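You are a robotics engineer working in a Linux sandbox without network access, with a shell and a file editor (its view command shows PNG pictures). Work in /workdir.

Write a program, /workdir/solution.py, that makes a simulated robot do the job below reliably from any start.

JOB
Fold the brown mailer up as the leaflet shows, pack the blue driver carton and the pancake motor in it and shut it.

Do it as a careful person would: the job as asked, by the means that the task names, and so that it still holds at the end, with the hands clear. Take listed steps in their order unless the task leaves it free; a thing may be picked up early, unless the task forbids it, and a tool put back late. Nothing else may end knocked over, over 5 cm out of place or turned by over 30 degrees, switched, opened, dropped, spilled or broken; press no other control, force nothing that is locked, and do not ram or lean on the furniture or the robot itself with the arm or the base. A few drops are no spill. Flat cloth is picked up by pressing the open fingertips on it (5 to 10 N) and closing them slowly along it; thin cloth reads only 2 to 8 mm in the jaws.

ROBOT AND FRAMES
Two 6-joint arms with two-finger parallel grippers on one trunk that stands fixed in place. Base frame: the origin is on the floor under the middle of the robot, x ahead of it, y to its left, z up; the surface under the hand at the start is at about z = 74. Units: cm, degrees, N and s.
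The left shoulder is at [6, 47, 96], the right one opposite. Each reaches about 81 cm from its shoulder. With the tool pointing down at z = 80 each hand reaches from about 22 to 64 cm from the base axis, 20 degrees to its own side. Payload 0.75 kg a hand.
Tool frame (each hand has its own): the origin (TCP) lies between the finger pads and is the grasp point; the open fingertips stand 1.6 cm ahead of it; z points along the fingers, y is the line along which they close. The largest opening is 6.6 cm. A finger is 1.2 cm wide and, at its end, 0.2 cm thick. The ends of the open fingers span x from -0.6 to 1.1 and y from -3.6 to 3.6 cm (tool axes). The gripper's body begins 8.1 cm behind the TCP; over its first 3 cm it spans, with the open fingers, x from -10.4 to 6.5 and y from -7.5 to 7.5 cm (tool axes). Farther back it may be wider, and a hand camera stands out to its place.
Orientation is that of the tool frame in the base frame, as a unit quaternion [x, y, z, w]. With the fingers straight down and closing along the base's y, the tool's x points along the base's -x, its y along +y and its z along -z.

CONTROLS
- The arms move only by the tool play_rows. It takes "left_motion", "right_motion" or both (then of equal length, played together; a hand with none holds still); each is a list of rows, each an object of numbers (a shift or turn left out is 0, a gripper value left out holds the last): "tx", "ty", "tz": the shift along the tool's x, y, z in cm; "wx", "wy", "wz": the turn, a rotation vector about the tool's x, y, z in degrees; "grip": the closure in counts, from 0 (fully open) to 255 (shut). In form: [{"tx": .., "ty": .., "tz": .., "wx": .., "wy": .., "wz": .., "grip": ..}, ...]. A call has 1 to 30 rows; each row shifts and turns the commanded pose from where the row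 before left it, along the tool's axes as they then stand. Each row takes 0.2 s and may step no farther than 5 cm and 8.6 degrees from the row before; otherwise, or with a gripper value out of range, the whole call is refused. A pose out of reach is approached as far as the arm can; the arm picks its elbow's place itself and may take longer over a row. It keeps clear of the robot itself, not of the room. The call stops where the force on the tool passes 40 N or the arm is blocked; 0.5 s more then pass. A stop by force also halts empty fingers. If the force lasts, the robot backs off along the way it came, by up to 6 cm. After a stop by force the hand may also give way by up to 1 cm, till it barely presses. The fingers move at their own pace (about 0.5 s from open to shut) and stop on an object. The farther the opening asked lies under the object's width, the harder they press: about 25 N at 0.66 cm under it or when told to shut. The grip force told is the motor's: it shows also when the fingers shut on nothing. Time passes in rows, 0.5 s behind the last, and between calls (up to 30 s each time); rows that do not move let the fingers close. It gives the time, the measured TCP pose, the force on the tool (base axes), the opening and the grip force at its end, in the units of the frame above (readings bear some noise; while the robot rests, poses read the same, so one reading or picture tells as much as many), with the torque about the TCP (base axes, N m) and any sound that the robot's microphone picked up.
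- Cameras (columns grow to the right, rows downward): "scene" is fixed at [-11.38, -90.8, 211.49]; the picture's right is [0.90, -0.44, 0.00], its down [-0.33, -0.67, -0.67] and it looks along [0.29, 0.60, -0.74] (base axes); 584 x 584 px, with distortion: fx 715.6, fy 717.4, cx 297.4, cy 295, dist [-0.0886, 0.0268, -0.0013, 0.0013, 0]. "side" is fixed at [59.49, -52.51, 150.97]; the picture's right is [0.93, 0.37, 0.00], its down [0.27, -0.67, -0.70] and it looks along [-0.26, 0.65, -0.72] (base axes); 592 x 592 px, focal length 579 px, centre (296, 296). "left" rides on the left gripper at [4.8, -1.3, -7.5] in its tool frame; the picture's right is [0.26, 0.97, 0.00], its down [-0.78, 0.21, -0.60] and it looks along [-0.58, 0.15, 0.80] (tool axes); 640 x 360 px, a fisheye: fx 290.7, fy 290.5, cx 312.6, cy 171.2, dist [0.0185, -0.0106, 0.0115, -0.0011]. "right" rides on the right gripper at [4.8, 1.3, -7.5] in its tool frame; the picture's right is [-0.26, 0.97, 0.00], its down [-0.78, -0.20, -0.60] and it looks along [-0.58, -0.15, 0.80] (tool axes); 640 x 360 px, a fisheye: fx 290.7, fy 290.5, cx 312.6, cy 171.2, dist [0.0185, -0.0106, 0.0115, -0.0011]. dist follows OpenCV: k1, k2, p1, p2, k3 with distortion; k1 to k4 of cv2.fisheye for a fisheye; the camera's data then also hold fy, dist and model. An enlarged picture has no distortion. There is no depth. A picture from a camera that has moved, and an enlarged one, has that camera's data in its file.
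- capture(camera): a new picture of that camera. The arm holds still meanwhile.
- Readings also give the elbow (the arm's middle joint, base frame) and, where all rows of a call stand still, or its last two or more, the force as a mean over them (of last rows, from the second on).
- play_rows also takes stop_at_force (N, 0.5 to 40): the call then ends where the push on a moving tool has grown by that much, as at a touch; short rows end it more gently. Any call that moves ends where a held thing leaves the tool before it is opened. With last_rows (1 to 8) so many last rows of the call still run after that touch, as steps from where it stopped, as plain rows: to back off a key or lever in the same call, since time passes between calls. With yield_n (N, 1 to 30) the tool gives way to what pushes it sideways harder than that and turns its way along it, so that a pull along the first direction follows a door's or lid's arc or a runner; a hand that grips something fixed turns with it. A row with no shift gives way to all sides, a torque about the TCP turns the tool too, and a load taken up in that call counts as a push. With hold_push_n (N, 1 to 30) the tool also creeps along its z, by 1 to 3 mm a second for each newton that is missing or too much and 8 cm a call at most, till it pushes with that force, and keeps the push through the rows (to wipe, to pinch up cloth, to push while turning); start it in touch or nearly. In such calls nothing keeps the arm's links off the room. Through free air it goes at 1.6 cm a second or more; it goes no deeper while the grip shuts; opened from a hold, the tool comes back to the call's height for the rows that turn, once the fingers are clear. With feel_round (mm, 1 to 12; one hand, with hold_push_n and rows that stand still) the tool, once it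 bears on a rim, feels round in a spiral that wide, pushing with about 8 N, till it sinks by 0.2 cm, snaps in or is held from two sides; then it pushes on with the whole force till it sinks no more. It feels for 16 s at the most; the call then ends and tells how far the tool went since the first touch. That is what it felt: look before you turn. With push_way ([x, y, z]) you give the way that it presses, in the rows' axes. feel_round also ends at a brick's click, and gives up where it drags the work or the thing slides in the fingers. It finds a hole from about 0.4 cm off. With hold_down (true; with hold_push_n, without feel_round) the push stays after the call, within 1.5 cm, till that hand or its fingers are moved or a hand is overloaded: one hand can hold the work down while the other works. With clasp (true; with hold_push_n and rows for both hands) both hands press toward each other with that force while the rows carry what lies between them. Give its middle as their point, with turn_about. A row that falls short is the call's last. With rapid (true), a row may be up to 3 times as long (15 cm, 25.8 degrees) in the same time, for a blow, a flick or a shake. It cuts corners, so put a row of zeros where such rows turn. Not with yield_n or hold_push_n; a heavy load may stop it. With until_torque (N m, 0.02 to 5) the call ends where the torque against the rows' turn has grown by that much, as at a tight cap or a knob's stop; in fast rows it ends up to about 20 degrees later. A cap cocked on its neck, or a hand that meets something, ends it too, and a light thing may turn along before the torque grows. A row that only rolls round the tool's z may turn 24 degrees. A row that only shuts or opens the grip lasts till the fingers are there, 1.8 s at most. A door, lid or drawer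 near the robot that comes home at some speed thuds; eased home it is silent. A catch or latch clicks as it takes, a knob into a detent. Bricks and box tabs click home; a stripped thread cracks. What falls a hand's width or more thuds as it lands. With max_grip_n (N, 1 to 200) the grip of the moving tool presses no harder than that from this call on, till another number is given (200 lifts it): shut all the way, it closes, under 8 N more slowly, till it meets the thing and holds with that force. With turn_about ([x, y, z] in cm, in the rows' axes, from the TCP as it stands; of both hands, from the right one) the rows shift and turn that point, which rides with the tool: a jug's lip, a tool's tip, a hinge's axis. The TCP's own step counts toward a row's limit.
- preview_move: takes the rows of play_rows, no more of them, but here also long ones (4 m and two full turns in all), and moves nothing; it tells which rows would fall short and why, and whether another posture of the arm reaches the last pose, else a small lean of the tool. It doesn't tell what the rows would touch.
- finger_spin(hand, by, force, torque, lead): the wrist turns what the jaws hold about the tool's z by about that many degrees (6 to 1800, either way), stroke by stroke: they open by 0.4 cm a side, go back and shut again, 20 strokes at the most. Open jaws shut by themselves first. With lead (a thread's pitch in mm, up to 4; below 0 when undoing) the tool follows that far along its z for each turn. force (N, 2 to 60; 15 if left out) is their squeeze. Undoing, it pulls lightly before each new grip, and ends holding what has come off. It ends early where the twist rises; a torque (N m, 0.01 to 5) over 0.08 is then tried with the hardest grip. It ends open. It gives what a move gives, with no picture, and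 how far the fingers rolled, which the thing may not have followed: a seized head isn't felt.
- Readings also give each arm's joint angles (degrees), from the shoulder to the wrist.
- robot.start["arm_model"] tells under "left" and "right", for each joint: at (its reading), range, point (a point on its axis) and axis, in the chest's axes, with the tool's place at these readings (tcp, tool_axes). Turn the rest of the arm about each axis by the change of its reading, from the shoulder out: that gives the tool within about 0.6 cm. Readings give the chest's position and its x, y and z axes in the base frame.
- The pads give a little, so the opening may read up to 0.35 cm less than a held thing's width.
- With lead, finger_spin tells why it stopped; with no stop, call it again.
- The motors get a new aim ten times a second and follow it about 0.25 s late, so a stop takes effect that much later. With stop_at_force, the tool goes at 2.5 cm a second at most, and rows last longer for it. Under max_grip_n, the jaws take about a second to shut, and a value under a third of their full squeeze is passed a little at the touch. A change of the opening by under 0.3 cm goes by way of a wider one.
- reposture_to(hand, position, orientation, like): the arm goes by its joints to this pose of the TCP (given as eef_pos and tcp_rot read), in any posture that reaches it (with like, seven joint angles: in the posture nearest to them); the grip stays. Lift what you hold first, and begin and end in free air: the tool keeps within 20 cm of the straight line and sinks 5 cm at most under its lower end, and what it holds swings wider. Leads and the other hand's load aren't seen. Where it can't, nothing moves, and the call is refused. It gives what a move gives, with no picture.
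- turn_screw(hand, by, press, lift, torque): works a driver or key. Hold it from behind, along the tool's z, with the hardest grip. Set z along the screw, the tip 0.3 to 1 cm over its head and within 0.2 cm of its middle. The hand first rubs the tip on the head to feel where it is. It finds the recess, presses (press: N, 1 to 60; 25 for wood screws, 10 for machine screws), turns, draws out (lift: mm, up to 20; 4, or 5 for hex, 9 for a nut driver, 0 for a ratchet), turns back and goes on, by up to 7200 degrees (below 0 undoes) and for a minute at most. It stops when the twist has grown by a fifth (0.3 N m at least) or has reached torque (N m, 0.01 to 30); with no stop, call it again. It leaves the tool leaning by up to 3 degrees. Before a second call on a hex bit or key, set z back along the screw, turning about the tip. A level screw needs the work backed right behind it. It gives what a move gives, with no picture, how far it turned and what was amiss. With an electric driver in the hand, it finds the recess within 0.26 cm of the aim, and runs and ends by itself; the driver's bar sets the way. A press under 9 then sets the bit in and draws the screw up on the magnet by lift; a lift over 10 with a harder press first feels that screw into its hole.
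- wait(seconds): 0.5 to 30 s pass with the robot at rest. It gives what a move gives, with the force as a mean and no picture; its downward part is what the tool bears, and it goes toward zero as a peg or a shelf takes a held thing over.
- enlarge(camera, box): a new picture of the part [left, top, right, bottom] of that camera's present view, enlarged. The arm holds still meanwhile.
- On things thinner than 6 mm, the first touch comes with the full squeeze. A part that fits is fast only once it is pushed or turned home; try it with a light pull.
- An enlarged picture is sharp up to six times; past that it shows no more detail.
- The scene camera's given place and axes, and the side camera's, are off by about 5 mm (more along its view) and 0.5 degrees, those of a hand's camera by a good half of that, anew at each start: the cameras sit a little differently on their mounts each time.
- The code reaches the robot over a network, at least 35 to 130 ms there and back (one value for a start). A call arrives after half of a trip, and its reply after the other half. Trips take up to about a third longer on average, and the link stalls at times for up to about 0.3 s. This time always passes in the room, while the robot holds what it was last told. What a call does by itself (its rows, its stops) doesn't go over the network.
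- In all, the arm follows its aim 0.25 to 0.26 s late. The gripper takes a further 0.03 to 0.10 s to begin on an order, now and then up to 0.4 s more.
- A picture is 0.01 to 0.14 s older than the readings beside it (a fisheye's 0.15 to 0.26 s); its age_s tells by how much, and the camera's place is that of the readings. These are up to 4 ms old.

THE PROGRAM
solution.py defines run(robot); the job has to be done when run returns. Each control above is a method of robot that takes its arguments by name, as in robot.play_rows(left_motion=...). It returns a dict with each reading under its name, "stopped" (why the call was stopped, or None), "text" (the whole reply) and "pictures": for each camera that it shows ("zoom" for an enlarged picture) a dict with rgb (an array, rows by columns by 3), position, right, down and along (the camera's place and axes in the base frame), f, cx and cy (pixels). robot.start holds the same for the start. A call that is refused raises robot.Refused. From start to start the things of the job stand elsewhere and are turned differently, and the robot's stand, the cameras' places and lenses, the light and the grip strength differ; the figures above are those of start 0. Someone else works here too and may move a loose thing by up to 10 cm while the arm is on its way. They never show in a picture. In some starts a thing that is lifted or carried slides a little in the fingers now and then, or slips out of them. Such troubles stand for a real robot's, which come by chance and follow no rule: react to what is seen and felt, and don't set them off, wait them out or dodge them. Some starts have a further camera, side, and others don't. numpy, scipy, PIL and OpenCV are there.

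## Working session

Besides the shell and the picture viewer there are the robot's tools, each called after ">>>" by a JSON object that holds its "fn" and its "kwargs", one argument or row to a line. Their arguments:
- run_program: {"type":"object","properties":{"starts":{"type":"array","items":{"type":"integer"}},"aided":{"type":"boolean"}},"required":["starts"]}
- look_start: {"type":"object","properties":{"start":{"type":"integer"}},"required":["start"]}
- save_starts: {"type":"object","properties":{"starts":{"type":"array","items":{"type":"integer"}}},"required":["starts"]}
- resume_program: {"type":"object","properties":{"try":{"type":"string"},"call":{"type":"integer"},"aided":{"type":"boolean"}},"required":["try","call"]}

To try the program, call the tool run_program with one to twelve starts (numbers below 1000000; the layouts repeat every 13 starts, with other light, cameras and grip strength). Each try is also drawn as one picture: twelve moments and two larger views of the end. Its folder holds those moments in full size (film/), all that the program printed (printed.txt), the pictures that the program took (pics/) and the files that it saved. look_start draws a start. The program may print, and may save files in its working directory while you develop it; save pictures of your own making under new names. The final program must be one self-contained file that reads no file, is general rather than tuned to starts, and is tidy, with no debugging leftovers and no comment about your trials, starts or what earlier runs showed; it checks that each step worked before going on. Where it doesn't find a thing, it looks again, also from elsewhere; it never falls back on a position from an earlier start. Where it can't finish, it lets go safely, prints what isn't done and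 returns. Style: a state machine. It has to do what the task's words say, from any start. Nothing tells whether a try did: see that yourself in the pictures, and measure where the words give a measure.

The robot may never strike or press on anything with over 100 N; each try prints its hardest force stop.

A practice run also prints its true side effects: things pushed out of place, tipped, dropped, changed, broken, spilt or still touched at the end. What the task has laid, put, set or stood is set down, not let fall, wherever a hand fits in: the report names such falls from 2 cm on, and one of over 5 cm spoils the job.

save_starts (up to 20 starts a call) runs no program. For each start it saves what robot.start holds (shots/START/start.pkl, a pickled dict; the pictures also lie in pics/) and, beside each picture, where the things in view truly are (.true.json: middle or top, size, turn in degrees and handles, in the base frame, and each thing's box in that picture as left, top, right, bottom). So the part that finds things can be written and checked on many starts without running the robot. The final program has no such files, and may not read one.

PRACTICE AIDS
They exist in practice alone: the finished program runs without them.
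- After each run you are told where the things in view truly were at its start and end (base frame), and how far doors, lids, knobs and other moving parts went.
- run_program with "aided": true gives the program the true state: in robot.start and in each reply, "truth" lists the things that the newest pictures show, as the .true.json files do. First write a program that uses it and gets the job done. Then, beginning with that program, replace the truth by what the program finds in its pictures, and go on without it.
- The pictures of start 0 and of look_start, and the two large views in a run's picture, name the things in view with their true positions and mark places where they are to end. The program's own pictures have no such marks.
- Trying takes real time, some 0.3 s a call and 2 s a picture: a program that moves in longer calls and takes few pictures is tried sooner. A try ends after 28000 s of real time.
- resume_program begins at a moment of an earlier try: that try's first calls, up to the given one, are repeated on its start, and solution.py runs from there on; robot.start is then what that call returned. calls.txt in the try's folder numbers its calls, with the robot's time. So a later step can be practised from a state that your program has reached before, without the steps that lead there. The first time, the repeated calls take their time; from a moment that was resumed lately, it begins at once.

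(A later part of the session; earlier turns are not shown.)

>>> {"fn": "run_program", "kwargs": {
  "starts": [82,83,84,85,86,87,88,89,90,91,92,93]
}}

```text
start 82: the program ran to its end; ended at 995 s after 399 calls; force stops 0; side effects: none; picture: runs/123_start82/film.png
truly, at the start (base frame, cm): brown mailer middle [34.3, 14.2, 74.1], turned -115.0 degrees; blue driver carton middle [27.7, 45.6, 74.9], turned 10.0 degrees; brown mailer inside top [34.7, 14.0, 74.3], turned -115.0 degrees; pancake motor middle [36.5, -21.3, 74.9], turned -85.0 degrees; brown mailer right back ear middle [37.3, -0.6, 74.1], turned to 0.0 degrees (shut 90.0, open 0.0); brown mailer right wall top middle [27.3, -0.8, 74.1], turned to 0.0 degrees (shut 90.0, open 0.0); brown mailer right outer wall middle [28.8, 2.4, 74.1], turned to -0.0 degrees (shut 90.0, open 0.0); brown mailer right inner wall middle [25.9, -3.9, 74.1], turned to 0.0 degrees (shut 90.0, open 0.0); brown mailer right lid wing middle [46.0, -3.5, 74.1], turned to 0.0 degrees (shut 90.0, open 0.0); brown mailer left inner wall middle [42.7, 32.2, 74.1], turned to 0.0 degrees (shut 90.0, open 0.0); brown mailer left wall top middle [41.3, 29.1, 74.1], turned to 0.0 degrees (shut 90.0, open 0.0); brown mailer back wall middle [42.5, 10.3, 74.1], turned to -0.0 degrees (shut 90.0, open 0.0); brown mailer left outer wall middle [39.8, 25.9, 74.1], turned to -0.0 degrees (shut 90.0, open 0.0); brown mailer right front ear middle [21.1, 6.9, 74.1], turned to -0.0 degrees (shut 90.0, open 0.0); brown mailer left front ear middle [31.3, 28.9, 74.1], turned to -0.0 degrees (shut 90.0, open 0.0); brown mailer lid middle [50.6, 6.6, 74.1], turned to -0.0 degrees (shut 90.0, open 0.0)
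truly, at the end (base frame, cm): brown mailer middle [32.4, 2.8, 74.1], turned -92.0 degrees; blue driver carton middle [31.9, 6.3, 75.2], turned 177.0 degrees; brown mailer inside top [32.8, 2.8, 74.3], turned -92.0 degrees; pancake motor middle [31.8, -0.5, 75.2], turned 92.0 degrees; brown mailer left wall top middle [32.8, 12.3, 80.4], turned to 91.5 degrees (shut 90.0, open 0.0); brown mailer right wall top middle [31.9, -6.7, 80.4], turned to 91.8 degrees (shut 90.0, open 0.0); brown mailer left front ear middle [29.2, 12.5, 77.4], turned to 89.5 degrees (shut 90.0, open 0.0); brown mailer right front ear middle [28.4, -6.5, 77.4], turned to 89.5 degrees (shut 90.0, open 0.0); brown mailer left lid wing middle [32.8, 11.4, 77.9], turned to 92.2 degrees (shut 90.0, open 0.0); brown mailer right lid wing middle [32.0, -5.7, 77.9], turned to 94.3 degrees (shut 90.0, open 0.0); brown mailer left outer wall middle [32.8, 12.7, 77.3], turned to 89.6 degrees (shut 90.0, open 0.0); brown mailer right outer wall middle [31.9, -7.0, 77.3], turned to 89.6 degrees (shut 90.0, open 0.0); brown mailer left inner wall middle [32.8, 12.0, 77.3], turned to 87.8 degrees (shut 90.0, open 0.0); brown mailer right inner wall middle [32.0, -6.3, 77.3], turned to 87.5 degrees (shut 90.0, open 0.0); brown mailer left back ear middle [36.0, 12.2, 77.1], turned to 89.5 degrees (shut 90.0, open 0.0); brown mailer lid middle [32.4, 2.8, 80.2], turned to 91.1 degrees (shut 90.0, open 0.0)
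truly, parts that move: brown mailer right back ear turns from 90 (shut) to 0 (open) degrees: 0 at the start, -20.8 to 153 on the way, 89.5 at the end; brown mailer right wall top turns from 90 (shut) to 0 (open) degrees: 0 at the start, -0.3 to 94.2 on the way, 91.8 at the end; brown mailer right outer wall turns from 90 (shut) to 0 (open) degrees: -0 at the start, -0.1 to 91.4 on the way, 89.6 at the end; brown mailer right inner wall turns from 90 (shut) to 0 (open) degrees: 0 at the start, 0 to 124.8 on the way, 87.5 at the end; brown mailer right lid wing turns from 90 (shut) to 0 (open) degrees: 0 at the start, 0 to 161.3 on the way, 94.3 at the end; brown mailer left inner wall turns from 90 (shut) to 0 (open) degrees: 0 at the start, 0 to 124 on the way, 87.8 at the end; brown mailer left wall top turns from 90 (shut) to 0 (open) degrees: 0 at the start, -0.3 to 93.5 on the way, 91.5 at the end; brown mailer back wall turns from 90 (shut) to 0 (open) degrees: -0 at the start, -0 to 145.4 on the way, 91.2 at the end
The mailer is folded, packed and shut.

start 83: the program ran to its end; ended at 968 s after 395 calls; force stops 0; side effects: none; picture: runs/123_start83/film.png
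truly, at the start (base frame, cm): brown mailer middle [35.7, 7.8, 74.1], turned -67.0 degrees; blue driver carton middle [40.0, 30.7, 74.9], turned 13.0 degrees; brown mailer inside top [36.1, 8.0, 74.3], turned -67.0 degrees; pancake motor middle [46.7, -20.7, 74.9], turned -82.0 degrees; brown mailer left back ear middle [39.3, 22.5, 74.1], turned to 0.0 degrees (shut 90.0, open 0.0); brown mailer right front ear middle [32.1, -6.8, 74.1], turned to -0.0 degrees (shut 90.0, open 0.0); brown mailer left outer wall middle [30.7, 19.9, 74.1], turned to -0.0 degrees (shut 90.0, open 0.0); brown mailer right outer wall middle [40.7, -4.2, 74.1], turned to -0.0 degrees (shut 90.0, open 0.0); brown mailer right wall top middle [42.0, -7.4, 74.1], turned to 0.0 degrees (shut 90.0, open 0.0); brown mailer left wall top middle [29.4, 23.1, 74.1], turned to 0.0 degrees (shut 90.0, open 0.0); brown mailer right inner wall middle [43.3, -10.6, 74.1], turned to 0.0 degrees (shut 90.0, open 0.0); brown mailer back wall middle [44.1, 11.3, 74.1], turned to -0.0 degrees (shut 90.0, open 0.0); brown mailer left inner wall middle [28.1, 26.2, 74.1], turned to 0.0 degrees (shut 90.0, open 0.0); brown mailer left lid wing middle [48.1, 24.9, 74.1], turned to 0.0 degrees (shut 90.0, open 0.0); brown mailer front wall middle [27.4, 4.4, 74.1], turned to 0.0 degrees (shut 90.0, open 0.0); brown mailer left front ear middle [22.8, 15.6, 74.1], turned to -0.0 degrees (shut 90.0, open 0.0)
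truly, at the end (base frame, cm): brown mailer middle [32.9, 3.0, 74.1], turned -90.0 degrees; blue driver carton middle [32.8, 6.0, 75.2], turned 180.0 degrees; brown mailer inside top [33.3, 3.0, 74.3], turned -90.0 degrees; pancake motor middle [32.9, -0.6, 75.2], turned 98.0 degrees; brown mailer right wall top middle [33.0, -6.5, 80.4], turned to 92.0 degrees (shut 90.0, open 0.0); brown mailer left wall top middle [32.9, 12.5, 80.4], turned to 92.0 degrees (shut 90.0, open 0.0); brown mailer right front ear middle [29.5, -6.5, 77.3], turned to 89.5 degrees (shut 90.0, open 0.0); brown mailer left front ear middle [29.4, 12.5, 77.3], turned to 89.5 degrees (shut 90.0, open 0.0); brown mailer left lid wing middle [32.9, 11.6, 77.9], turned to 91.2 degrees (shut 90.0, open 0.0); brown mailer right lid wing middle [33.0, -5.5, 77.9], turned to 95.5 degrees (shut 90.0, open 0.0); brown mailer right outer wall middle [33.0, -6.9, 77.3], turned to 89.6 degrees (shut 90.0, open 0.0); brown mailer left outer wall middle [32.9, 12.8, 77.3], turned to 89.6 degrees (shut 90.0, open 0.0); brown mailer right inner wall middle [33.0, -6.2, 77.3], turned to 87.3 degrees (shut 90.0, open 0.0); brown mailer left inner wall middle [32.9, 12.1, 77.3], turned to 87.4 degrees (shut 90.0, open 0.0); brown mailer right back ear middle [36.2, -6.5, 77.1], turned to 89.5 degrees (shut 90.0, open 0.0); brown mailer lid middle [33.0, 3.0, 80.2], turned to 91.1 degrees (shut 90.0, open 0.0)
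truly, parts that move: brown mailer left back ear turns from 90 (shut) to 0 (open) degrees: 0 at the start, -26.3 to 153.3 on the way, 89.5 at the end; brown mailer right front ear turns from 90 (shut) to 0 (open) degrees: -0 at the start, -31.2 to 156 on the way, 89.5 at the end; brown mailer left outer wall turns from 90 (shut) to 0 (open) degrees: -0 at the start, -0.1 to 91.1 on the way, 89.6 at the end; brown mailer right outer wall turns from 90 (shut) to 0 (open) degrees: -0 at the start, -0.1 to 90.7 on the way, 89.6 at the end; brown mailer right wall top turns from 90 (shut) to 0 (open) degrees: 0 at the start, -0.2 to 94.6 on the way, 92 at the end; brown mailer left wall top turns from 90 (shut) to 0 (open) degrees: 0 at the start, -0.4 to 94.1 on the way, 92 at the end; brown mailer right inner wall turns from 90 (shut) to 0 (open) degrees: 0 at the start, 0 to 125.3 on the way, 87.3 at the end; brown mailer back wall turns from 90 (shut) to 0 (open) degrees: -0 at the start, -0 to 147.4 on the way, 91.2 at the end
The mailer is folded, packed and shut.

start 84: the program ran to its end; ended at 962 s after 398 calls; force stops 0; side effects: none; picture: runs/123_start84/film.png
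truly, at the start (base frame, cm): brown mailer middle [31.0, 6.8, 74.1], turned -86.0 degrees; blue driver carton middle [45.3, 41.7, 74.9], turned -26.0 degrees; brown mailer inside top [31.4, 6.8, 74.3], turned -86.0 degrees; pancake motor middle [29.5, -22.6, 74.9], turned -91.0 degrees; brown mailer right outer wall middle [32.0, -6.2, 74.1], turned to -0.0 degrees (shut 90.0, open 0.0); brown mailer right back ear middle [40.8, -4.6, 74.1], turned to 0.0 degrees (shut 90.0, open 0.0); brown mailer right wall top middle [32.3, -9.7, 74.1], turned to 0.0 degrees (shut 90.0, open 0.0); brown mailer left back ear middle [39.0, 19.5, 74.1], turned to 0.0 degrees (shut 90.0, open 0.0); brown mailer right inner wall middle [32.5, -13.1, 74.1], turned to 0.0 degrees (shut 90.0, open 0.0); brown mailer back wall middle [40.0, 7.5, 74.1], turned to -0.0 degrees (shut 90.0, open 0.0); brown mailer right front ear middle [23.0, -6.0, 74.1], turned to -0.0 degrees (shut 90.0, open 0.0); brown mailer left wall top middle [29.8, 23.2, 74.1], turned to 0.0 degrees (shut 90.0, open 0.0); brown mailer left outer wall middle [30.0, 19.7, 74.1], turned to -0.0 degrees (shut 90.0, open 0.0); brown mailer left inner wall middle [29.5, 26.6, 74.1], turned to 0.0 degrees (shut 90.0, open 0.0); brown mailer left lid wing middle [48.1, 19.1, 74.1], turned to 0.0 degrees (shut 90.0, open 0.0); brown mailer front wall middle [22.0, 6.1, 74.1], turned to 0.0 degrees (shut 90.0, open 0.0)
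truly, at the end (base frame, cm): brown mailer middle [32.3, 2.5, 74.1], turned -90.0 degrees; blue driver carton middle [32.0, 5.7, 75.2], turned 179.0 degrees; brown mailer inside top [32.7, 2.5, 74.3], turned -90.0 degrees; pancake motor middle [32.0, -0.7, 75.2], turned 86.0 degrees; brown mailer right wall top middle [32.3, -7.0, 80.4], turned to 92.4 degrees (shut 90.0, open 0.0); brown mailer left wall top middle [32.3, 12.0, 80.4], turned to 92.4 degrees (shut 90.0, open 0.0); brown mailer right front ear middle [28.8, -7.0, 77.3], turned to 89.5 degrees (shut 90.0, open 0.0); brown mailer left front ear middle [28.8, 12.0, 77.3], turned to 89.5 degrees (shut 90.0, open 0.0); brown mailer right lid wing middle [32.3, -6.0, 77.9], turned to 94.4 degrees (shut 90.0, open 0.0); brown mailer left lid wing middle [32.3, 11.1, 77.9], turned to 94.0 degrees (shut 90.0, open 0.0); brown mailer right outer wall middle [32.3, -7.3, 77.3], turned to 89.6 degrees (shut 90.0, open 0.0); brown mailer left outer wall middle [32.3, 12.4, 77.3], turned to 89.6 degrees (shut 90.0, open 0.0); brown mailer right inner wall middle [32.3, -6.6, 77.3], turned to 87.0 degrees (shut 90.0, open 0.0); brown mailer left inner wall middle [32.3, 11.7, 77.3], turned to 86.9 degrees (shut 90.0, open 0.0); brown mailer right back ear middle [35.5, -7.0, 77.1], turned to 89.5 degrees (shut 90.0, open 0.0); brown mailer left back ear middle [35.5, 12.0, 77.1], turned to 89.5 degrees (shut 90.0, open 0.0)
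truly, parts that move: brown mailer right outer wall turns from 90 (shut) to 0 (open) degrees: -0 at the start, -0.1 to 90.6 on the way, 89.6 at the end; brown mailer right back ear turns from 90 (shut) to 0 (open) degrees: 0 at the start, -32.7 to 153.7 on the way, 89.5 at the end; brown mailer right wall top turns from 90 (shut) to 0 (open) degrees: 0 at the start, -0.3 to 94.3 on the way, 92.4 at the end; brown mailer left back ear turns from 90 (shut) to 0 (open) degrees: 0 at the start, -32.7 to 151.6 on the way, 89.5 at the end; brown mailer right inner wall turns from 90 (shut) to 0 (open) degrees: 0 at the start, 0 to 125.2 on the way, 87 at the end; brown mailer back wall turns from 90 (shut) to 0 (open) degrees: -0 at the start, -0 to 149.6 on the way, 91.2 at the end; brown mailer right front ear turns from 90 (shut) to 0 (open) degrees: -0 at the start, -31 to 156.6 on the way, 89.5 at the end; brown mailer left wall top turns from 90 (shut) to 0 (open) degrees: 0 at the start, -0.3 to 94.1 on the way, 92.4 at the end
The mailer is folded, packed and shut.

start 85: the program ran to its end; ended at 970 s after 393 calls; force stops 0; side effects: none; picture: runs/123_start85/film.png
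truly, at the start (base frame, cm): brown mailer middle [30.1, 9.2, 74.1], turned -80.0 degrees; blue driver carton middle [46.9, 43.0, 74.9], turned -20.0 degrees; brown mailer inside top [30.5, 9.3, 74.3], turned -80.0 degrees; pancake motor middle [35.3, -25.2, 74.9], turned -84.0 degrees; brown mailer left back ear middle [36.7, 22.7, 74.1], turned to 0.0 degrees (shut 90.0, open 0.0); brown mailer left outer wall middle [27.8, 22.0, 74.1], turned to -0.0 degrees (shut 90.0, open 0.0); brown mailer left wall top middle [27.2, 25.4, 74.1], turned to 0.0 degrees (shut 90.0, open 0.0); brown mailer left inner wall middle [26.5, 28.8, 74.1], turned to 0.0 degrees (shut 90.0, open 0.0); brown mailer right outer wall middle [32.4, -3.6, 74.1], turned to -0.0 degrees (shut 90.0, open 0.0); brown mailer right wall top middle [33.0, -7.0, 74.1], turned to 0.0 degrees (shut 90.0, open 0.0); brown mailer right front ear middle [23.5, -4.3, 74.1], turned to -0.0 degrees (shut 90.0, open 0.0); brown mailer left lid wing middle [45.8, 23.3, 74.1], turned to 0.0 degrees (shut 90.0, open 0.0); brown mailer right inner wall middle [33.7, -10.4, 74.1], turned to 0.0 degrees (shut 90.0, open 0.0); brown mailer back wall middle [39.0, 10.8, 74.1], turned to -0.0 degrees (shut 90.0, open 0.0); brown mailer left front ear middle [19.2, 19.5, 74.1], turned to -0.0 degrees (shut 90.0, open 0.0); brown mailer right back ear middle [41.0, -1.1, 74.1], turned to 0.0 degrees (shut 90.0, open 0.0)
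truly, at the end (base frame, cm): brown mailer middle [32.7, 2.7, 74.1], turned -92.0 degrees; blue driver carton middle [32.2, 5.9, 75.2], turned 178.0 degrees; brown mailer inside top [33.1, 2.7, 74.3], turned -92.0 degrees; pancake motor middle [32.0, -0.6, 75.2], turned 93.0 degrees; brown mailer right wall top middle [32.3, -6.8, 80.4], turned to 92.0 degrees (shut 90.0, open 0.0); brown mailer left wall top middle [33.1, 12.2, 80.4], turned to 92.7 degrees (shut 90.0, open 0.0); brown mailer right front ear middle [28.8, -6.7, 77.4], turned to 89.5 degrees (shut 90.0, open 0.0); brown mailer left front ear middle [29.6, 12.3, 77.4], turned to 89.5 degrees (shut 90.0, open 0.0); brown mailer right lid wing middle [32.4, -5.8, 77.9], turned to 94.0 degrees (shut 90.0, open 0.0); brown mailer left lid wing middle [33.1, 11.2, 77.9], turned to 94.0 degrees (shut 90.0, open 0.0); brown mailer right outer wall middle [32.2, -7.2, 77.3], turned to 89.6 degrees (shut 90.0, open 0.0); brown mailer left outer wall middle [33.1, 12.5, 77.3], turned to 89.6 degrees (shut 90.0, open 0.0); brown mailer right inner wall middle [32.3, -6.4, 77.3], turned to 87.4 degrees (shut 90.0, open 0.0); brown mailer left inner wall middle [33.1, 11.8, 77.3], turned to 86.7 degrees (shut 90.0, open 0.0); brown mailer right back ear middle [35.5, -7.0, 77.1], turned to 89.5 degrees (shut 90.0, open 0.0); brown mailer lid middle [32.7, 2.7, 80.2], turned to 91.1 degrees (shut 90.0, open 0.0)
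truly, parts that move: brown mailer left back ear turns from 90 (shut) to 0 (open) degrees: 0 at the start, -25 to 152.8 on the way, 89.5 at the end; brown mailer left outer wall turns from 90 (shut) to 0 (open) degrees: -0 at the start, -0 to 91 on the way, 89.6 at the end; brown mailer left wall top turns from 90 (shut) to 0 (open) degrees: 0 at the start, -0.3 to 94.5 on the way, 92.7 at the end; brown mailer left inner wall turns from 90 (shut) to 0 (open) degrees: 0 at the start, 0 to 125.9 on the way, 86.7 at the end; brown mailer right outer wall turns from 90 (shut) to 0 (open) degrees: -0 at the start, -0.1 to 90.9 on the way, 89.6 at the end; brown mailer right wall top turns from 90 (shut) to 0 (open) degrees: 0 at the start, -0.3 to 94.2 on the way, 92 at the end; brown mailer right front ear turns from 90 (shut) to 0 (open) degrees: -0 at the start, -29.6 to 155.8 on the way, 89.5 at the end; brown mailer left lid wing turns from 90 (shut) to 0 (open) degrees: 0 at the start, 0 to 160.2 on the way, 94 at the end
The mailer is folded, packed and shut.

start 86: the program ran to its end; ended at 987 s after 424 calls; force stops 0; side effects: none; picture: runs/123_start86/film.png
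truly, at the start (base frame, cm): brown mailer middle [36.7, 10.2, 74.1], turned -70.0 degrees; blue driver carton middle [34.6, 44.5, 74.9], turned 2.0 degrees; brown mailer inside top [37.1, 10.4, 74.3], turned -70.0 degrees; pancake motor middle [28.2, -18.1, 74.9], turned -72.0 degrees; brown mailer right front ear middle [32.5, -4.2, 74.1], turned to -0.0 degrees (shut 90.0, open 0.0); brown mailer front wall middle [28.2, 7.1, 74.1], turned to 0.0 degrees (shut 90.0, open 0.0); brown mailer right outer wall middle [41.2, -2.0, 74.1], turned to 0.0 degrees (shut 90.0, open 0.0); brown mailer right wall top middle [42.4, -5.2, 74.2], turned to -0.0 degrees (shut 90.0, open 0.0); brown mailer right inner wall middle [43.6, -8.4, 74.2], turned to 0.0 degrees (shut 90.0, open 0.0); brown mailer left inner wall middle [29.8, 28.9, 74.1], turned to 0.0 degrees (shut 90.0, open 0.0); brown mailer left back ear middle [40.9, 24.7, 74.1], turned to 0.0 degrees (shut 90.0, open 0.0); brown mailer left wall top middle [31.0, 25.7, 74.1], turned to -0.0 degrees (shut 90.0, open 0.0); brown mailer right back ear middle [49.3, 2.0, 74.2], turned to 0.0 degrees (shut 90.0, open 0.0); brown mailer left outer wall middle [32.2, 22.4, 74.1], turned to -0.0 degrees (shut 90.0, open 0.0); brown mailer left front ear middle [24.1, 18.5, 74.1], turned to -0.0 degrees (shut 90.0, open 0.0); brown mailer left lid wing middle [49.8, 26.8, 74.2], turned to 0.0 degrees (shut 90.0, open 0.0)
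truly, at the end (base frame, cm): brown mailer middle [32.5, 2.3, 74.1], turned -91.0 degrees; blue driver carton middle [32.8, 5.5, 75.2], turned 179.0 degrees; brown mailer inside top [32.9, 2.3, 74.3], turned -91.0 degrees; pancake motor middle [32.7, -0.9, 75.2], turned 101.0 degrees; brown mailer left wall top middle [32.7, 11.9, 80.4], turned to 92.9 degrees (shut 90.0, open 0.0); brown mailer right wall top middle [32.3, -7.2, 80.4], turned to 92.2 degrees (shut 90.0, open 0.0); brown mailer left front ear middle [29.2, 11.9, 77.4], turned to 89.5 degrees (shut 90.0, open 0.0); brown mailer left lid wing middle [32.8, 10.9, 77.9], turned to 93.6 degrees (shut 90.0, open 0.0); brown mailer right front ear middle [28.8, -7.1, 77.4], turned to 89.5 degrees (shut 90.0, open 0.0); brown mailer left outer wall middle [32.7, 12.2, 77.3], turned to 89.6 degrees (shut 90.0, open 0.0); brown mailer right lid wing middle [32.4, -6.2, 77.9], turned to 92.9 degrees (shut 90.0, open 0.0); brown mailer left inner wall middle [32.7, 11.5, 77.3], turned to 86.4 degrees (shut 90.0, open 0.0); brown mailer right outer wall middle [32.3, -7.5, 77.3], turned to 89.6 degrees (shut 90.0, open 0.0); brown mailer right inner wall middle [32.3, -6.8, 77.3], turned to 87.1 degrees (shut 90.0, open 0.0); brown mailer left back ear middle [35.9, 11.8, 77.1], turned to 89.5 degrees (shut 90.0, open 0.0); brown mailer lid middle [32.5, 2.3, 80.2], turned to 91.1 degrees (shut 90.0, open 0.0)
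truly, parts that move: brown mailer right front ear turns from 90 (shut) to 0 (open) degrees: -0 at the start, -33 to 155.3 on the way, 89.5 at the end; brown mailer front wall turns from 90 (shut) to 0 (open) degrees: 0 at the start, 0 to 148.3 on the way, 85.1 at the end; brown mailer right outer wall turns from 90 (shut) to 0 (open) degrees: 0 at the start, -0.1 to 91.4 on the way, 89.6 at the end; brown mailer right wall top turns from 90 (shut) to 0 (open) degrees: -0 at the start, -0.2 to 94 on the way, 92.2 at the end; brown mailer right inner wall turns from 90 (shut) to 0 (open) degrees: 0 at the start, 0 to 124 on the way, 87.1 at the end; brown mailer left inner wall turns from 90 (shut) to 0 (open) degrees: 0 at the start, 0 to 123.8 on the way, 86.4 at the end; brown mailer left back ear turns from 90 (shut) to 0 (open) degrees: 0 at the start, -20.3 to 152.2 on the way, 89.5 at the end; brown mailer left wall top turns from 90 (shut) to 0 (open) degrees: -0 at the start, -0.3 to 93.9 on the way, 92.9 at the end
pack: the driver carton isn't held well
The mailer is folded, packed and shut.

start 87: the program ran to its end; ended at 968 s after 391 calls; force stops 0; side effects: none; picture: runs/123_start87/film.png
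truly, at the start (base frame, cm): brown mailer middle [32.9, 8.7, 74.1], turned -107.0 degrees; blue driver carton middle [37.6, 45.6, 74.9], turned 7.0 degrees; brown mailer inside top [33.2, 8.6, 74.3], turned -107.0 degrees; pancake motor middle [47.2, -21.2, 74.9], turned -110.0 degrees; brown mailer right back ear middle [37.7, -5.5, 74.1], turned to 0.0 degrees (shut 90.0, open 0.0); brown mailer right outer wall middle [29.0, -3.7, 74.1], turned to -0.0 degrees (shut 90.0, open 0.0); brown mailer left inner wall middle [38.9, 27.7, 74.1], turned to 0.0 degrees (shut 90.0, open 0.0); brown mailer right wall top middle [27.9, -7.0, 74.1], turned to 0.0 degrees (shut 90.0, open 0.0); brown mailer left wall top middle [37.8, 24.5, 74.1], turned to 0.0 degrees (shut 90.0, open 0.0); brown mailer back wall middle [41.5, 6.0, 74.1], turned to -0.0 degrees (shut 90.0, open 0.0); brown mailer left outer wall middle [36.8, 21.1, 74.1], turned to -0.0 degrees (shut 90.0, open 0.0); brown mailer right inner wall middle [26.9, -10.3, 74.1], turned to 0.0 degrees (shut 90.0, open 0.0); brown mailer right lid wing middle [46.7, -7.2, 74.1], turned to 0.0 degrees (shut 90.0, open 0.0); brown mailer left front ear middle [28.0, 23.0, 74.1], turned to -0.0 degrees (shut 90.0, open 0.0); brown mailer right front ear middle [20.7, -0.1, 74.1], turned to -0.0 degrees (shut 90.0, open 0.0); brown mailer left back ear middle [45.0, 17.6, 74.1], turned to 0.0 degrees (shut 90.0, open 0.0)
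truly, at the end (base frame, cm): brown mailer middle [32.7, 2.6, 74.1], turned -92.0 degrees; blue driver carton middle [32.1, 6.2, 75.2], turned 180.0 degrees; brown mailer inside top [33.1, 2.6, 74.3], turned -92.0 degrees; pancake motor middle [32.2, -0.7, 75.2], turned 69.0 degrees; brown mailer left wall top middle [33.0, 12.1, 80.4], turned to 92.6 degrees (shut 90.0, open 0.0); brown mailer right wall top middle [32.4, -6.9, 80.4], turned to 92.6 degrees (shut 90.0, open 0.0); brown mailer left front ear middle [29.6, 12.3, 77.3], turned to 89.5 degrees (shut 90.0, open 0.0); brown mailer right front ear middle [28.9, -6.8, 77.3], turned to 89.5 degrees (shut 90.0, open 0.0); brown mailer left lid wing middle [33.1, 11.1, 77.9], turned to 94.2 degrees (shut 90.0, open 0.0); brown mailer right lid wing middle [32.5, -6.0, 77.9], turned to 92.2 degrees (shut 90.0, open 0.0); brown mailer left outer wall middle [33.1, 12.5, 77.3], turned to 89.6 degrees (shut 90.0, open 0.0); brown mailer right outer wall middle [32.4, -7.2, 77.3], turned to 89.6 degrees (shut 90.0, open 0.0); brown mailer left inner wall middle [33.0, 11.8, 77.3], turned to 86.8 degrees (shut 90.0, open 0.0); brown mailer right inner wall middle [32.4, -6.5, 77.3], turned to 86.8 degrees (shut 90.0, open 0.0); brown mailer left back ear middle [36.3, 12.0, 77.1], turned to 89.5 degrees (shut 90.0, open 0.0); brown mailer lid middle [32.7, 2.6, 80.2], turned to 91.1 degrees (shut 90.0, open 0.0)
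truly, parts that move: brown mailer right back ear turns from 90 (shut) to 0 (open) degrees: 0 at the start, -23 to 153.6 on the way, 89.5 at the end; brown mailer right outer wall turns from 90 (shut) to 0 (open) degrees: -0 at the start, -0.1 to 90.7 on the way, 89.6 at the end; brown mailer left inner wall turns from 90 (shut) to 0 (open) degrees: 0 at the start, 0 to 125.7 on the way, 86.8 at the end; brown mailer right wall top turns from 90 (shut) to 0 (open) degrees: 0 at the start, -0.3 to 94.4 on the way, 92.6 at the end; brown mailer left wall top turns from 90 (shut) to 0 (open) degrees: 0 at the start, -0.3 to 94.2 on the way, 92.6 at the end; brown mailer back wall turns from 90 (shut) to 0 (open) degrees: -0 at the start, -0 to 146.2 on the way, 91.2 at the end; brown mailer left outer wall turns from 90 (shut) to 0 (open) degrees: -0 at the start, -0 to 90.5 on the way, 89.6 at the end; brown mailer right inner wall turns from 90 (shut) to 0 (open) degrees: 0 at the start, 0 to 126 on the way, 86.8 at the end
The mailer is folded, packed and shut.

start 88: the program ran to its end; ended at 938 s after 392 calls; force stops 0; side effects: none; picture: runs/123_start88/film.png
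truly, at the start (base frame, cm): brown mailer middle [31.0, 8.4, 74.1], turned -83.0 degrees; blue driver carton middle [25.1, 45.2, 74.9], turned -5.0 degrees; brown mailer inside top [31.4, 8.5, 74.3], turned -83.0 degrees; pancake motor middle [30.9, -25.5, 74.9], turned -61.0 degrees; brown mailer right outer wall middle [32.5, -4.5, 74.1], turned to -0.0 degrees (shut 90.0, open 0.0); brown mailer right front ear middle [23.5, -4.6, 74.1], turned to -0.0 degrees (shut 90.0, open 0.0); brown mailer right wall top middle [32.9, -7.9, 74.1], turned to 0.0 degrees (shut 90.0, open 0.0); brown mailer right inner wall middle [33.3, -11.4, 74.1], turned to 0.0 degrees (shut 90.0, open 0.0); brown mailer left wall top middle [29.1, 24.8, 74.1], turned to 0.0 degrees (shut 90.0, open 0.0); brown mailer left outer wall middle [29.5, 21.3, 74.1], turned to -0.0 degrees (shut 90.0, open 0.0); brown mailer left back ear middle [38.4, 21.5, 74.1], turned to 0.0 degrees (shut 90.0, open 0.0); brown mailer left inner wall middle [28.7, 28.2, 74.1], turned to 0.0 degrees (shut 90.0, open 0.0); brown mailer right back ear middle [41.3, -2.6, 74.1], turned to 0.0 degrees (shut 90.0, open 0.0); brown mailer front wall middle [22.0, 7.4, 74.1], turned to 0.0 degrees (shut 90.0, open 0.0); brown mailer left front ear middle [20.7, 19.4, 74.1], turned to -0.0 degrees (shut 90.0, open 0.0); brown mailer back wall middle [40.0, 9.5, 74.1], turned to -0.0 degrees (shut 90.0, open 0.0)
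truly, at the end (base frame, cm): brown mailer middle [32.6, 3.2, 74.1], turned -90.0 degrees; blue driver carton middle [31.9, 6.4, 75.2], turned 179.0 degrees; brown mailer inside top [33.0, 3.2, 74.3], turned -90.0 degrees; pancake motor middle [32.2, -0.2, 75.2], turned 117.0 degrees; brown mailer left wall top middle [32.7, 12.7, 80.4], turned to 93.2 degrees (shut 90.0, open 0.0); brown mailer right wall top middle [32.6, -6.3, 80.4], turned to 92.5 degrees (shut 90.0, open 0.0); brown mailer left front ear middle [29.3, 12.7, 77.3], turned to 89.5 degrees (shut 90.0, open 0.0); brown mailer left lid wing middle [32.8, 11.8, 77.9], turned to 93.0 degrees (shut 90.0, open 0.0); brown mailer right front ear middle [29.2, -6.3, 77.3], turned to 89.5 degrees (shut 90.0, open 0.0); brown mailer right lid wing middle [32.7, -5.4, 77.9], turned to 93.2 degrees (shut 90.0, open 0.0); brown mailer left outer wall middle [32.7, 13.0, 77.3], turned to 89.6 degrees (shut 90.0, open 0.0); brown mailer left inner wall middle [32.7, 12.3, 77.3], turned to 86.1 degrees (shut 90.0, open 0.0); brown mailer right outer wall middle [32.6, -6.7, 77.3], turned to 89.6 degrees (shut 90.0, open 0.0); brown mailer right inner wall middle [32.6, -5.9, 77.3], turned to 86.9 degrees (shut 90.0, open 0.0); brown mailer lid middle [32.7, 3.2, 80.2], turned to 91.2 degrees (shut 90.0, open 0.0); brown mailer left back ear middle [35.9, 12.7, 77.1], turned to 89.5 degrees (shut 90.0, open 0.0)
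truly, parts that move: brown mailer right outer wall turns from 90 (shut) to 0 (open) degrees: -0 at the start, -0.1 to 90.5 on the way, 89.6 at the end; brown mailer right front ear turns from 90 (shut) to 0 (open) degrees: -0 at the start, -40.4 to 153.2 on the way, 89.5 at the end; brown mailer right wall top turns from 90 (shut) to 0 (open) degrees: 0 at the start, -0.3 to 94.3 on the way, 92.5 at the end; brown mailer right inner wall turns from 90 (shut) to 0 (open) degrees: 0 at the start, 0 to 126.4 on the way, 86.9 at the end; brown mailer left wall top turns from 90 (shut) to 0 (open) degrees: 0 at the start, -0.4 to 94.6 on the way, 93.2 at the end; brown mailer left outer wall turns from 90 (shut) to 0 (open) degrees: -0 at the start, -0.1 to 90.5 on the way, 89.6 at the end; brown mailer left back ear turns from 90 (shut) to 0 (open) degrees: 0 at the start, -25 to 152.7 on the way, 89.5 at the end; brown mailer left inner wall turns from 90 (shut) to 0 (open) degrees: 0 at the start, 0 to 125.9 on the way, 86.1 at the end
The mailer is folded, packed and shut.

start 89: the program ran to its end; ended at 984 s after 412 calls; force stops 0; side effects: none; picture: runs/123_start89/film.png
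truly, at the start (base frame, cm): brown mailer middle [35.2, 6.6, 74.1], turned -110.0 degrees; blue driver carton middle [25.4, 38.6, 74.9], turned -28.0 degrees; brown mailer inside top [35.6, 6.5, 74.3], turned -110.0 degrees; pancake motor middle [31.1, -20.6, 74.9], turned -127.0 degrees; brown mailer right back ear middle [39.5, -7.8, 74.1], turned to 0.0 degrees (shut 90.0, open 0.0); brown mailer right wall top middle [29.6, -8.9, 74.1], turned to 0.0 degrees (shut 90.0, open 0.0); brown mailer right outer wall middle [30.8, -5.6, 74.1], turned to -0.0 degrees (shut 90.0, open 0.0); brown mailer left inner wall middle [41.9, 25.3, 74.1], turned to 0.0 degrees (shut 90.0, open 0.0); brown mailer right inner wall middle [28.5, -12.1, 74.1], turned to 0.0 degrees (shut 90.0, open 0.0); brown mailer left wall top middle [40.8, 22.1, 74.1], turned to 0.0 degrees (shut 90.0, open 0.0); brown mailer left outer wall middle [39.6, 18.8, 74.1], turned to -0.0 degrees (shut 90.0, open 0.0); brown mailer right lid wing middle [48.4, -9.9, 74.1], turned to 0.0 degrees (shut 90.0, open 0.0); brown mailer right front ear middle [22.7, -1.8, 74.1], turned to -0.0 degrees (shut 90.0, open 0.0); brown mailer left front ear middle [30.9, 21.0, 74.1], turned to -0.0 degrees (shut 90.0, open 0.0); brown mailer left back ear middle [47.7, 15.0, 74.1], turned to 0.0 degrees (shut 90.0, open 0.0); brown mailer back wall middle [43.7, 3.5, 74.1], turned to -0.0 degrees (shut 90.0, open 0.0)
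truly, at the end (base frame, cm): brown mailer middle [32.9, 3.3, 74.1], turned -91.0 degrees; blue driver carton middle [32.8, 6.6, 75.2], turned 177.0 degrees; brown mailer inside top [33.3, 3.3, 74.3], turned -91.0 degrees; brown mailer left wall top middle [33.2, 12.8, 80.4], turned to 92.5 degrees (shut 90.0, open 0.0); brown mailer right wall top middle [32.7, -6.2, 80.4], turned to 91.8 degrees (shut 90.0, open 0.0); brown mailer left front ear middle [29.8, 12.9, 77.3], turned to 89.5 degrees (shut 90.0, open 0.0); brown mailer left lid wing middle [33.2, 11.8, 77.9], turned to 94.1 degrees (shut 90.0, open 0.0); brown mailer right front ear middle [29.3, -6.1, 77.3], turned to 89.5 degrees (shut 90.0, open 0.0); brown mailer right lid wing middle [32.8, -5.3, 77.9], turned to 93.5 degrees (shut 90.0, open 0.0); brown mailer left outer wall middle [33.2, 13.1, 77.3], turned to 89.6 degrees (shut 90.0, open 0.0); brown mailer left inner wall middle [33.2, 12.4, 77.3], turned to 86.8 degrees (shut 90.0, open 0.0); brown mailer right outer wall middle [32.7, -6.6, 77.3], turned to 89.6 degrees (shut 90.0, open 0.0); brown mailer right inner wall middle [32.7, -5.9, 77.3], turned to 87.5 degrees (shut 90.0, open 0.0); brown mailer lid middle [32.9, 3.3, 80.2], turned to 91.1 degrees (shut 90.0, open 0.0); brown mailer left back ear middle [36.4, 12.7, 77.1], turned to 89.5 degrees (shut 90.0, open 0.0); brown mailer right back ear middle [35.9, -6.3, 77.1], turned to 89.5 degrees (shut 90.0, open 0.0)
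truly, parts that move: brown mailer right back ear turns from 90 (shut) to 0 (open) degrees: 0 at the start, -20.2 to 154.4 on the way, 89.5 at the end; brown mailer right wall top turns from 90 (shut) to 0 (open) degrees: 0 at the start, -0.3 to 94.1 on the way, 91.8 at the end; brown mailer right outer wall turns from 90 (shut) to 0 (open) degrees: -0 at the start, -0.1 to 90.8 on the way, 89.6 at the end; brown mailer left inner wall turns from 90 (shut) to 0 (open) degrees: 0 at the start, 0 to 124.8 on the way, 86.8 at the end; brown mailer right inner wall turns from 90 (shut) to 0 (open) degrees: 0 at the start, 0 to 126.4 on the way, 87.5 at the end; brown mailer left wall top turns from 90 (shut) to 0 (open) degrees: 0 at the start, -0.3 to 94.6 on the way, 92.5 at the end; brown mailer left outer wall turns from 90 (shut) to 0 (open) degrees: -0 at the start, -0.1 to 90.5 on the way, 89.6 at the end; brown mailer right lid wing turns from 90 (shut) to 0 (open) degrees: 0 at the start, 0 to 159.5 on the way, 93.5 at the end
The mailer is folded, packed and shut.

start 90: the program ran to its end; ended at 1004 s after 413 calls; force stops 0; side effects: none; picture: runs/123_start90/film.png
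truly, at the start (base frame, cm): brown mailer middle [34.0, 8.1, 74.1], turned -111.0 degrees; blue driver carton middle [34.6, 42.7, 74.9], turned -46.0 degrees; brown mailer inside top [34.4, 8.0, 74.3], turned -111.0 degrees; pancake motor middle [32.8, -19.6, 74.9], turned -107.0 degrees; brown mailer right outer wall middle [29.5, -4.0, 74.1], turned to -0.0 degrees (shut 90.0, open 0.0); brown mailer right wall top middle [28.2, -7.3, 74.1], turned to 0.0 degrees (shut 90.0, open 0.0); brown mailer right inner wall middle [27.0, -10.5, 74.1], turned to 0.0 degrees (shut 90.0, open 0.0); brown mailer right front ear middle [21.4, -0.1, 74.1], turned to -0.0 degrees (shut 90.0, open 0.0); brown mailer right back ear middle [38.1, -6.3, 74.1], turned to 0.0 degrees (shut 90.0, open 0.0); brown mailer left front ear middle [30.0, 22.6, 74.1], turned to -0.0 degrees (shut 90.0, open 0.0); brown mailer left wall top middle [39.8, 23.6, 74.1], turned to 0.0 degrees (shut 90.0, open 0.0); brown mailer front wall middle [25.6, 11.3, 74.1], turned to 0.0 degrees (shut 90.0, open 0.0); brown mailer left outer wall middle [38.6, 20.3, 74.1], turned to -0.0 degrees (shut 90.0, open 0.0); brown mailer left inner wall middle [41.0, 26.8, 74.1], turned to 0.0 degrees (shut 90.0, open 0.0); brown mailer back wall middle [42.5, 4.9, 74.1], turned to -0.0 degrees (shut 90.0, open 0.0); brown mailer right lid wing middle [47.0, -8.5, 74.1], turned to 0.0 degrees (shut 90.0, open 0.0)
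truly, at the end (base frame, cm): brown mailer middle [32.5, 2.4, 74.1], turned -91.0 degrees; blue driver carton middle [32.3, 5.6, 75.2], turned 178.0 degrees; brown mailer inside top [32.9, 2.4, 74.3], turned -91.0 degrees; pancake motor middle [32.2, -0.7, 75.2], turned 67.0 degrees; brown mailer left wall top middle [32.7, 11.9, 80.4], turned to 92.8 degrees (shut 90.0, open 0.0); brown mailer right wall top middle [32.3, -7.1, 80.4], turned to 92.6 degrees (shut 90.0, open 0.0); brown mailer left front ear middle [29.3, 12.0, 77.3], turned to 89.5 degrees (shut 90.0, open 0.0); brown mailer right front ear middle [28.9, -7.0, 77.3], turned to 89.5 degrees (shut 90.0, open 0.0); brown mailer left lid wing middle [32.7, 10.9, 77.9], turned to 94.2 degrees (shut 90.0, open 0.0); brown mailer right lid wing middle [32.4, -6.1, 77.9], turned to 93.8 degrees (shut 90.0, open 0.0); brown mailer left outer wall middle [32.7, 12.3, 77.3], turned to 89.6 degrees (shut 90.0, open 0.0); brown mailer right outer wall middle [32.3, -7.4, 77.3], turned to 89.6 degrees (shut 90.0, open 0.0); brown mailer left inner wall middle [32.7, 11.6, 77.3], turned to 86.5 degrees (shut 90.0, open 0.0); brown mailer right inner wall middle [32.3, -6.7, 77.3], turned to 86.8 degrees (shut 90.0, open 0.0); brown mailer lid middle [32.5, 2.4, 80.2], turned to 91.1 degrees (shut 90.0, open 0.0); brown mailer left back ear middle [35.9, 11.9, 77.1], turned to 89.5 degrees (shut 90.0, open 0.0)
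truly, parts that move: brown mailer right outer wall turns from 90 (shut) to 0 (open) degrees: -0 at the start, -0.1 to 90.4 on the way, 89.6 at the end; brown mailer right wall top turns from 90 (shut) to 0 (open) degrees: 0 at the start, -0.3 to 94.7 on the way, 92.6 at the end; brown mailer right inner wall turns from 90 (shut) to 0 (open) degrees: 0 at the start, 0 to 124.9 on the way, 86.8 at the end; brown mailer right front ear turns from 90 (shut) to 0 (open) degrees: -0 at the start, -36.9 to 153.8 on the way, 89.5 at the end; brown mailer right back ear turns from 90 (shut) to 0 (open) degrees: 0 at the start, -28.2 to 153.8 on the way, 89.5 at the end; brown mailer left front ear turns from 90 (shut) to 0 (open) degrees: -0 at the start, -36.9 to 151 on the way, 89.5 at the end; brown mailer left wall top turns from 90 (shut) to 0 (open) degrees: 0 at the start, -0.3 to 94.5 on the way, 92.8 at the end; brown mailer front wall turns from 90 (shut) to 0 (open) degrees: 0 at the start, 0 to 149.2 on the way, 87.1 at the end
clear_table: the pancake motor isn't held well
The mailer is folded, packed and shut.

start 91: the program ran to its end; ended at 972 s after 409 calls; force stops 0; side effects: none; picture: runs/123_start91/film.png
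truly, at the start (base frame, cm): brown mailer middle [34.3, 14.3, 74.1], turned -93.0 degrees; blue driver carton middle [31.2, 41.9, 74.9], turned -10.0 degrees; brown mailer inside top [34.7, 14.3, 74.3], turned -93.0 degrees; pancake motor middle [42.0, -20.8, 74.9], turned -80.0 degrees; brown mailer right front ear middle [24.6, 2.7, 74.1], turned to -0.0 degrees (shut 90.0, open 0.0); brown mailer right outer wall middle [33.5, 1.3, 74.1], turned to -0.0 degrees (shut 90.0, open 0.0); brown mailer right wall top middle [33.3, -2.2, 74.1], turned to 0.0 degrees (shut 90.0, open 0.0); brown mailer right inner wall middle [33.1, -5.6, 74.1], turned to 0.0 degrees (shut 90.0, open 0.0); brown mailer front wall middle [25.3, 14.8, 74.1], turned to 0.0 degrees (shut 90.0, open 0.0); brown mailer right back ear middle [42.4, 1.6, 74.1], turned to 0.0 degrees (shut 90.0, open 0.0); brown mailer left inner wall middle [35.5, 34.2, 74.1], turned to 0.0 degrees (shut 90.0, open 0.0); brown mailer left wall top middle [35.3, 30.7, 74.1], turned to 0.0 degrees (shut 90.0, open 0.0); brown mailer left back ear middle [43.9, 25.8, 74.1], turned to 0.0 degrees (shut 90.0, open 0.0); brown mailer back wall middle [43.3, 13.7, 74.1], turned to -0.0 degrees (shut 90.0, open 0.0); brown mailer left outer wall middle [35.1, 27.3, 74.1], turned to -0.0 degrees (shut 90.0, open 0.0); brown mailer left lid wing middle [52.9, 24.2, 74.1], turned to 0.0 degrees (shut 90.0, open 0.0)
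truly, at the end (base frame, cm): brown mailer middle [32.7, 2.6, 74.1], turned -91.0 degrees; blue driver carton middle [32.0, 5.7, 75.2], turned -179.0 degrees; brown mailer inside top [33.1, 2.6, 74.3], turned -91.0 degrees; pancake motor middle [32.2, -0.7, 75.2], turned 99.0 degrees; brown mailer left wall top middle [32.8, 12.1, 80.4], turned to 91.7 degrees (shut 90.0, open 0.0); brown mailer right wall top middle [32.5, -6.9, 80.4], turned to 91.8 degrees (shut 90.0, open 0.0); brown mailer left front ear middle [29.3, 12.2, 77.4], turned to 89.5 degrees (shut 90.0, open 0.0); brown mailer right front ear middle [29.0, -6.8, 77.4], turned to 89.5 degrees (shut 90.0, open 0.0); brown mailer left lid wing middle [32.9, 11.2, 77.9], turned to 91.6 degrees (shut 90.0, open 0.0); brown mailer right lid wing middle [32.6, -6.0, 77.9], turned to 93.1 degrees (shut 90.0, open 0.0); brown mailer left outer wall middle [32.8, 12.5, 77.3], turned to 89.6 degrees (shut 90.0, open 0.0); brown mailer right outer wall middle [32.5, -7.2, 77.3], turned to 89.6 degrees (shut 90.0, open 0.0); brown mailer left inner wall middle [32.8, 11.8, 77.3], turned to 87.7 degrees (shut 90.0, open 0.0); brown mailer right inner wall middle [32.6, -6.5, 77.3], turned to 87.5 degrees (shut 90.0, open 0.0); brown mailer left back ear middle [36.0, 12.1, 77.1], turned to 89.5 degrees (shut 90.0, open 0.0); brown mailer lid middle [32.7, 2.6, 80.2], turned to 91.1 degrees (shut 90.0, open 0.0)
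truly, parts that move: brown mailer right front ear turns from 90 (shut) to 0 (open) degrees: -0 at the start, -27.9 to 155.4 on the way, 89.5 at the end; brown mailer right outer wall turns from 90 (shut) to 0 (open) degrees: -0 at the start, -0.1 to 91.7 on the way, 89.6 at the end; brown mailer right wall top turns from 90 (shut) to 0 (open) degrees: 0 at the start, -0.3 to 93.9 on the way, 91.8 at the end; brown mailer right inner wall turns from 90 (shut) to 0 (open) degrees: 0 at the start, 0 to 124.7 on the way, 87.5 at the end; brown mailer front wall turns from 90 (shut) to 0 (open) degrees: 0 at the start, 0 to 146.9 on the way, 85 at the end; brown mailer right back ear turns from 90 (shut) to 0 (open) degrees: 0 at the start, -18.9 to 153.7 on the way, 89.5 at the end; brown mailer left inner wall turns from 90 (shut) to 0 (open) degrees: 0 at the start, 0 to 125 on the way, 87.7 at the end; brown mailer left wall top turns from 90 (shut) to 0 (open) degrees: 0 at the start, -0.3 to 93.7 on the way, 91.7 at the end
pack: the driver carton isn't held well
The mailer is folded, packed and shut.

start 92: the program ran to its end; ended at 1008 s after 414 calls; force stops 0; side effects: none; picture: runs/123_start92/film.png
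truly, at the start (base frame, cm): brown mailer middle [33.3, 13.9, 74.1], turned -71.0 degrees; blue driver carton middle [40.8, 40.0, 74.9], turned -6.0 degrees; brown mailer inside top [33.7, 14.1, 74.3], turned -71.0 degrees; pancake motor middle [26.4, -22.8, 74.9], turned -96.0 degrees; brown mailer right outer wall middle [37.5, 1.6, 74.1], turned to -0.0 degrees (shut 90.0, open 0.0); brown mailer right wall top middle [38.6, -1.7, 74.1], turned to 0.0 degrees (shut 90.0, open 0.0); brown mailer right front ear middle [28.8, -0.4, 74.1], turned to -0.0 degrees (shut 90.0, open 0.0); brown mailer right inner wall middle [39.8, -4.9, 74.1], turned to 0.0 degrees (shut 90.0, open 0.0); brown mailer right back ear middle [45.7, 5.4, 74.1], turned to 0.0 degrees (shut 90.0, open 0.0); brown mailer left lid wing middle [46.7, 30.2, 74.1], turned to 0.0 degrees (shut 90.0, open 0.0); brown mailer front wall middle [24.7, 11.0, 74.1], turned to 0.0 degrees (shut 90.0, open 0.0); brown mailer left back ear middle [37.8, 28.3, 74.1], turned to 0.0 degrees (shut 90.0, open 0.0); brown mailer back wall middle [41.9, 16.9, 74.1], turned to -0.0 degrees (shut 90.0, open 0.0); brown mailer right lid wing middle [53.9, 9.4, 74.1], turned to 0.0 degrees (shut 90.0, open 0.0); brown mailer left inner wall middle [26.8, 32.8, 74.1], turned to 0.0 degrees (shut 90.0, open 0.0); brown mailer left wall top middle [27.9, 29.5, 74.1], turned to 0.0 degrees (shut 90.0, open 0.0)
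truly, at the end (base frame, cm): brown mailer middle [32.8, 2.6, 74.1], turned -92.0 degrees; blue driver carton middle [32.6, 5.8, 75.2], turned 179.0 degrees; brown mailer inside top [33.2, 2.6, 74.3], turned -92.0 degrees; pancake motor middle [32.5, -0.7, 75.2], turned 81.0 degrees; brown mailer left wall top middle [33.1, 12.1, 80.4], turned to 92.2 degrees (shut 90.0, open 0.0); brown mailer right wall top middle [32.5, -6.9, 80.4], turned to 92.5 degrees (shut 90.0, open 0.0); brown mailer left front ear middle [29.6, 12.2, 77.4], turned to 89.5 degrees (shut 90.0, open 0.0); brown mailer right front ear middle [29.0, -6.8, 77.4], turned to 89.5 degrees (shut 90.0, open 0.0); brown mailer left lid wing middle [33.2, 11.1, 77.9], turned to 93.8 degrees (shut 90.0, open 0.0); brown mailer right lid wing middle [32.6, -6.0, 77.9], turned to 93.5 degrees (shut 90.0, open 0.0); brown mailer left outer wall middle [33.1, 12.4, 77.3], turned to 89.6 degrees (shut 90.0, open 0.0); brown mailer right outer wall middle [32.5, -7.3, 77.3], turned to 89.6 degrees (shut 90.0, open 0.0); brown mailer left inner wall middle [33.1, 11.7, 77.3], turned to 87.2 degrees (shut 90.0, open 0.0); brown mailer right inner wall middle [32.5, -6.6, 77.3], turned to 86.8 degrees (shut 90.0, open 0.0); brown mailer lid middle [32.9, 2.6, 80.2], turned to 91.2 degrees (shut 90.0, open 0.0); brown mailer left back ear middle [36.3, 12.0, 77.1], turned to 89.5 degrees (shut 90.0, open 0.0)
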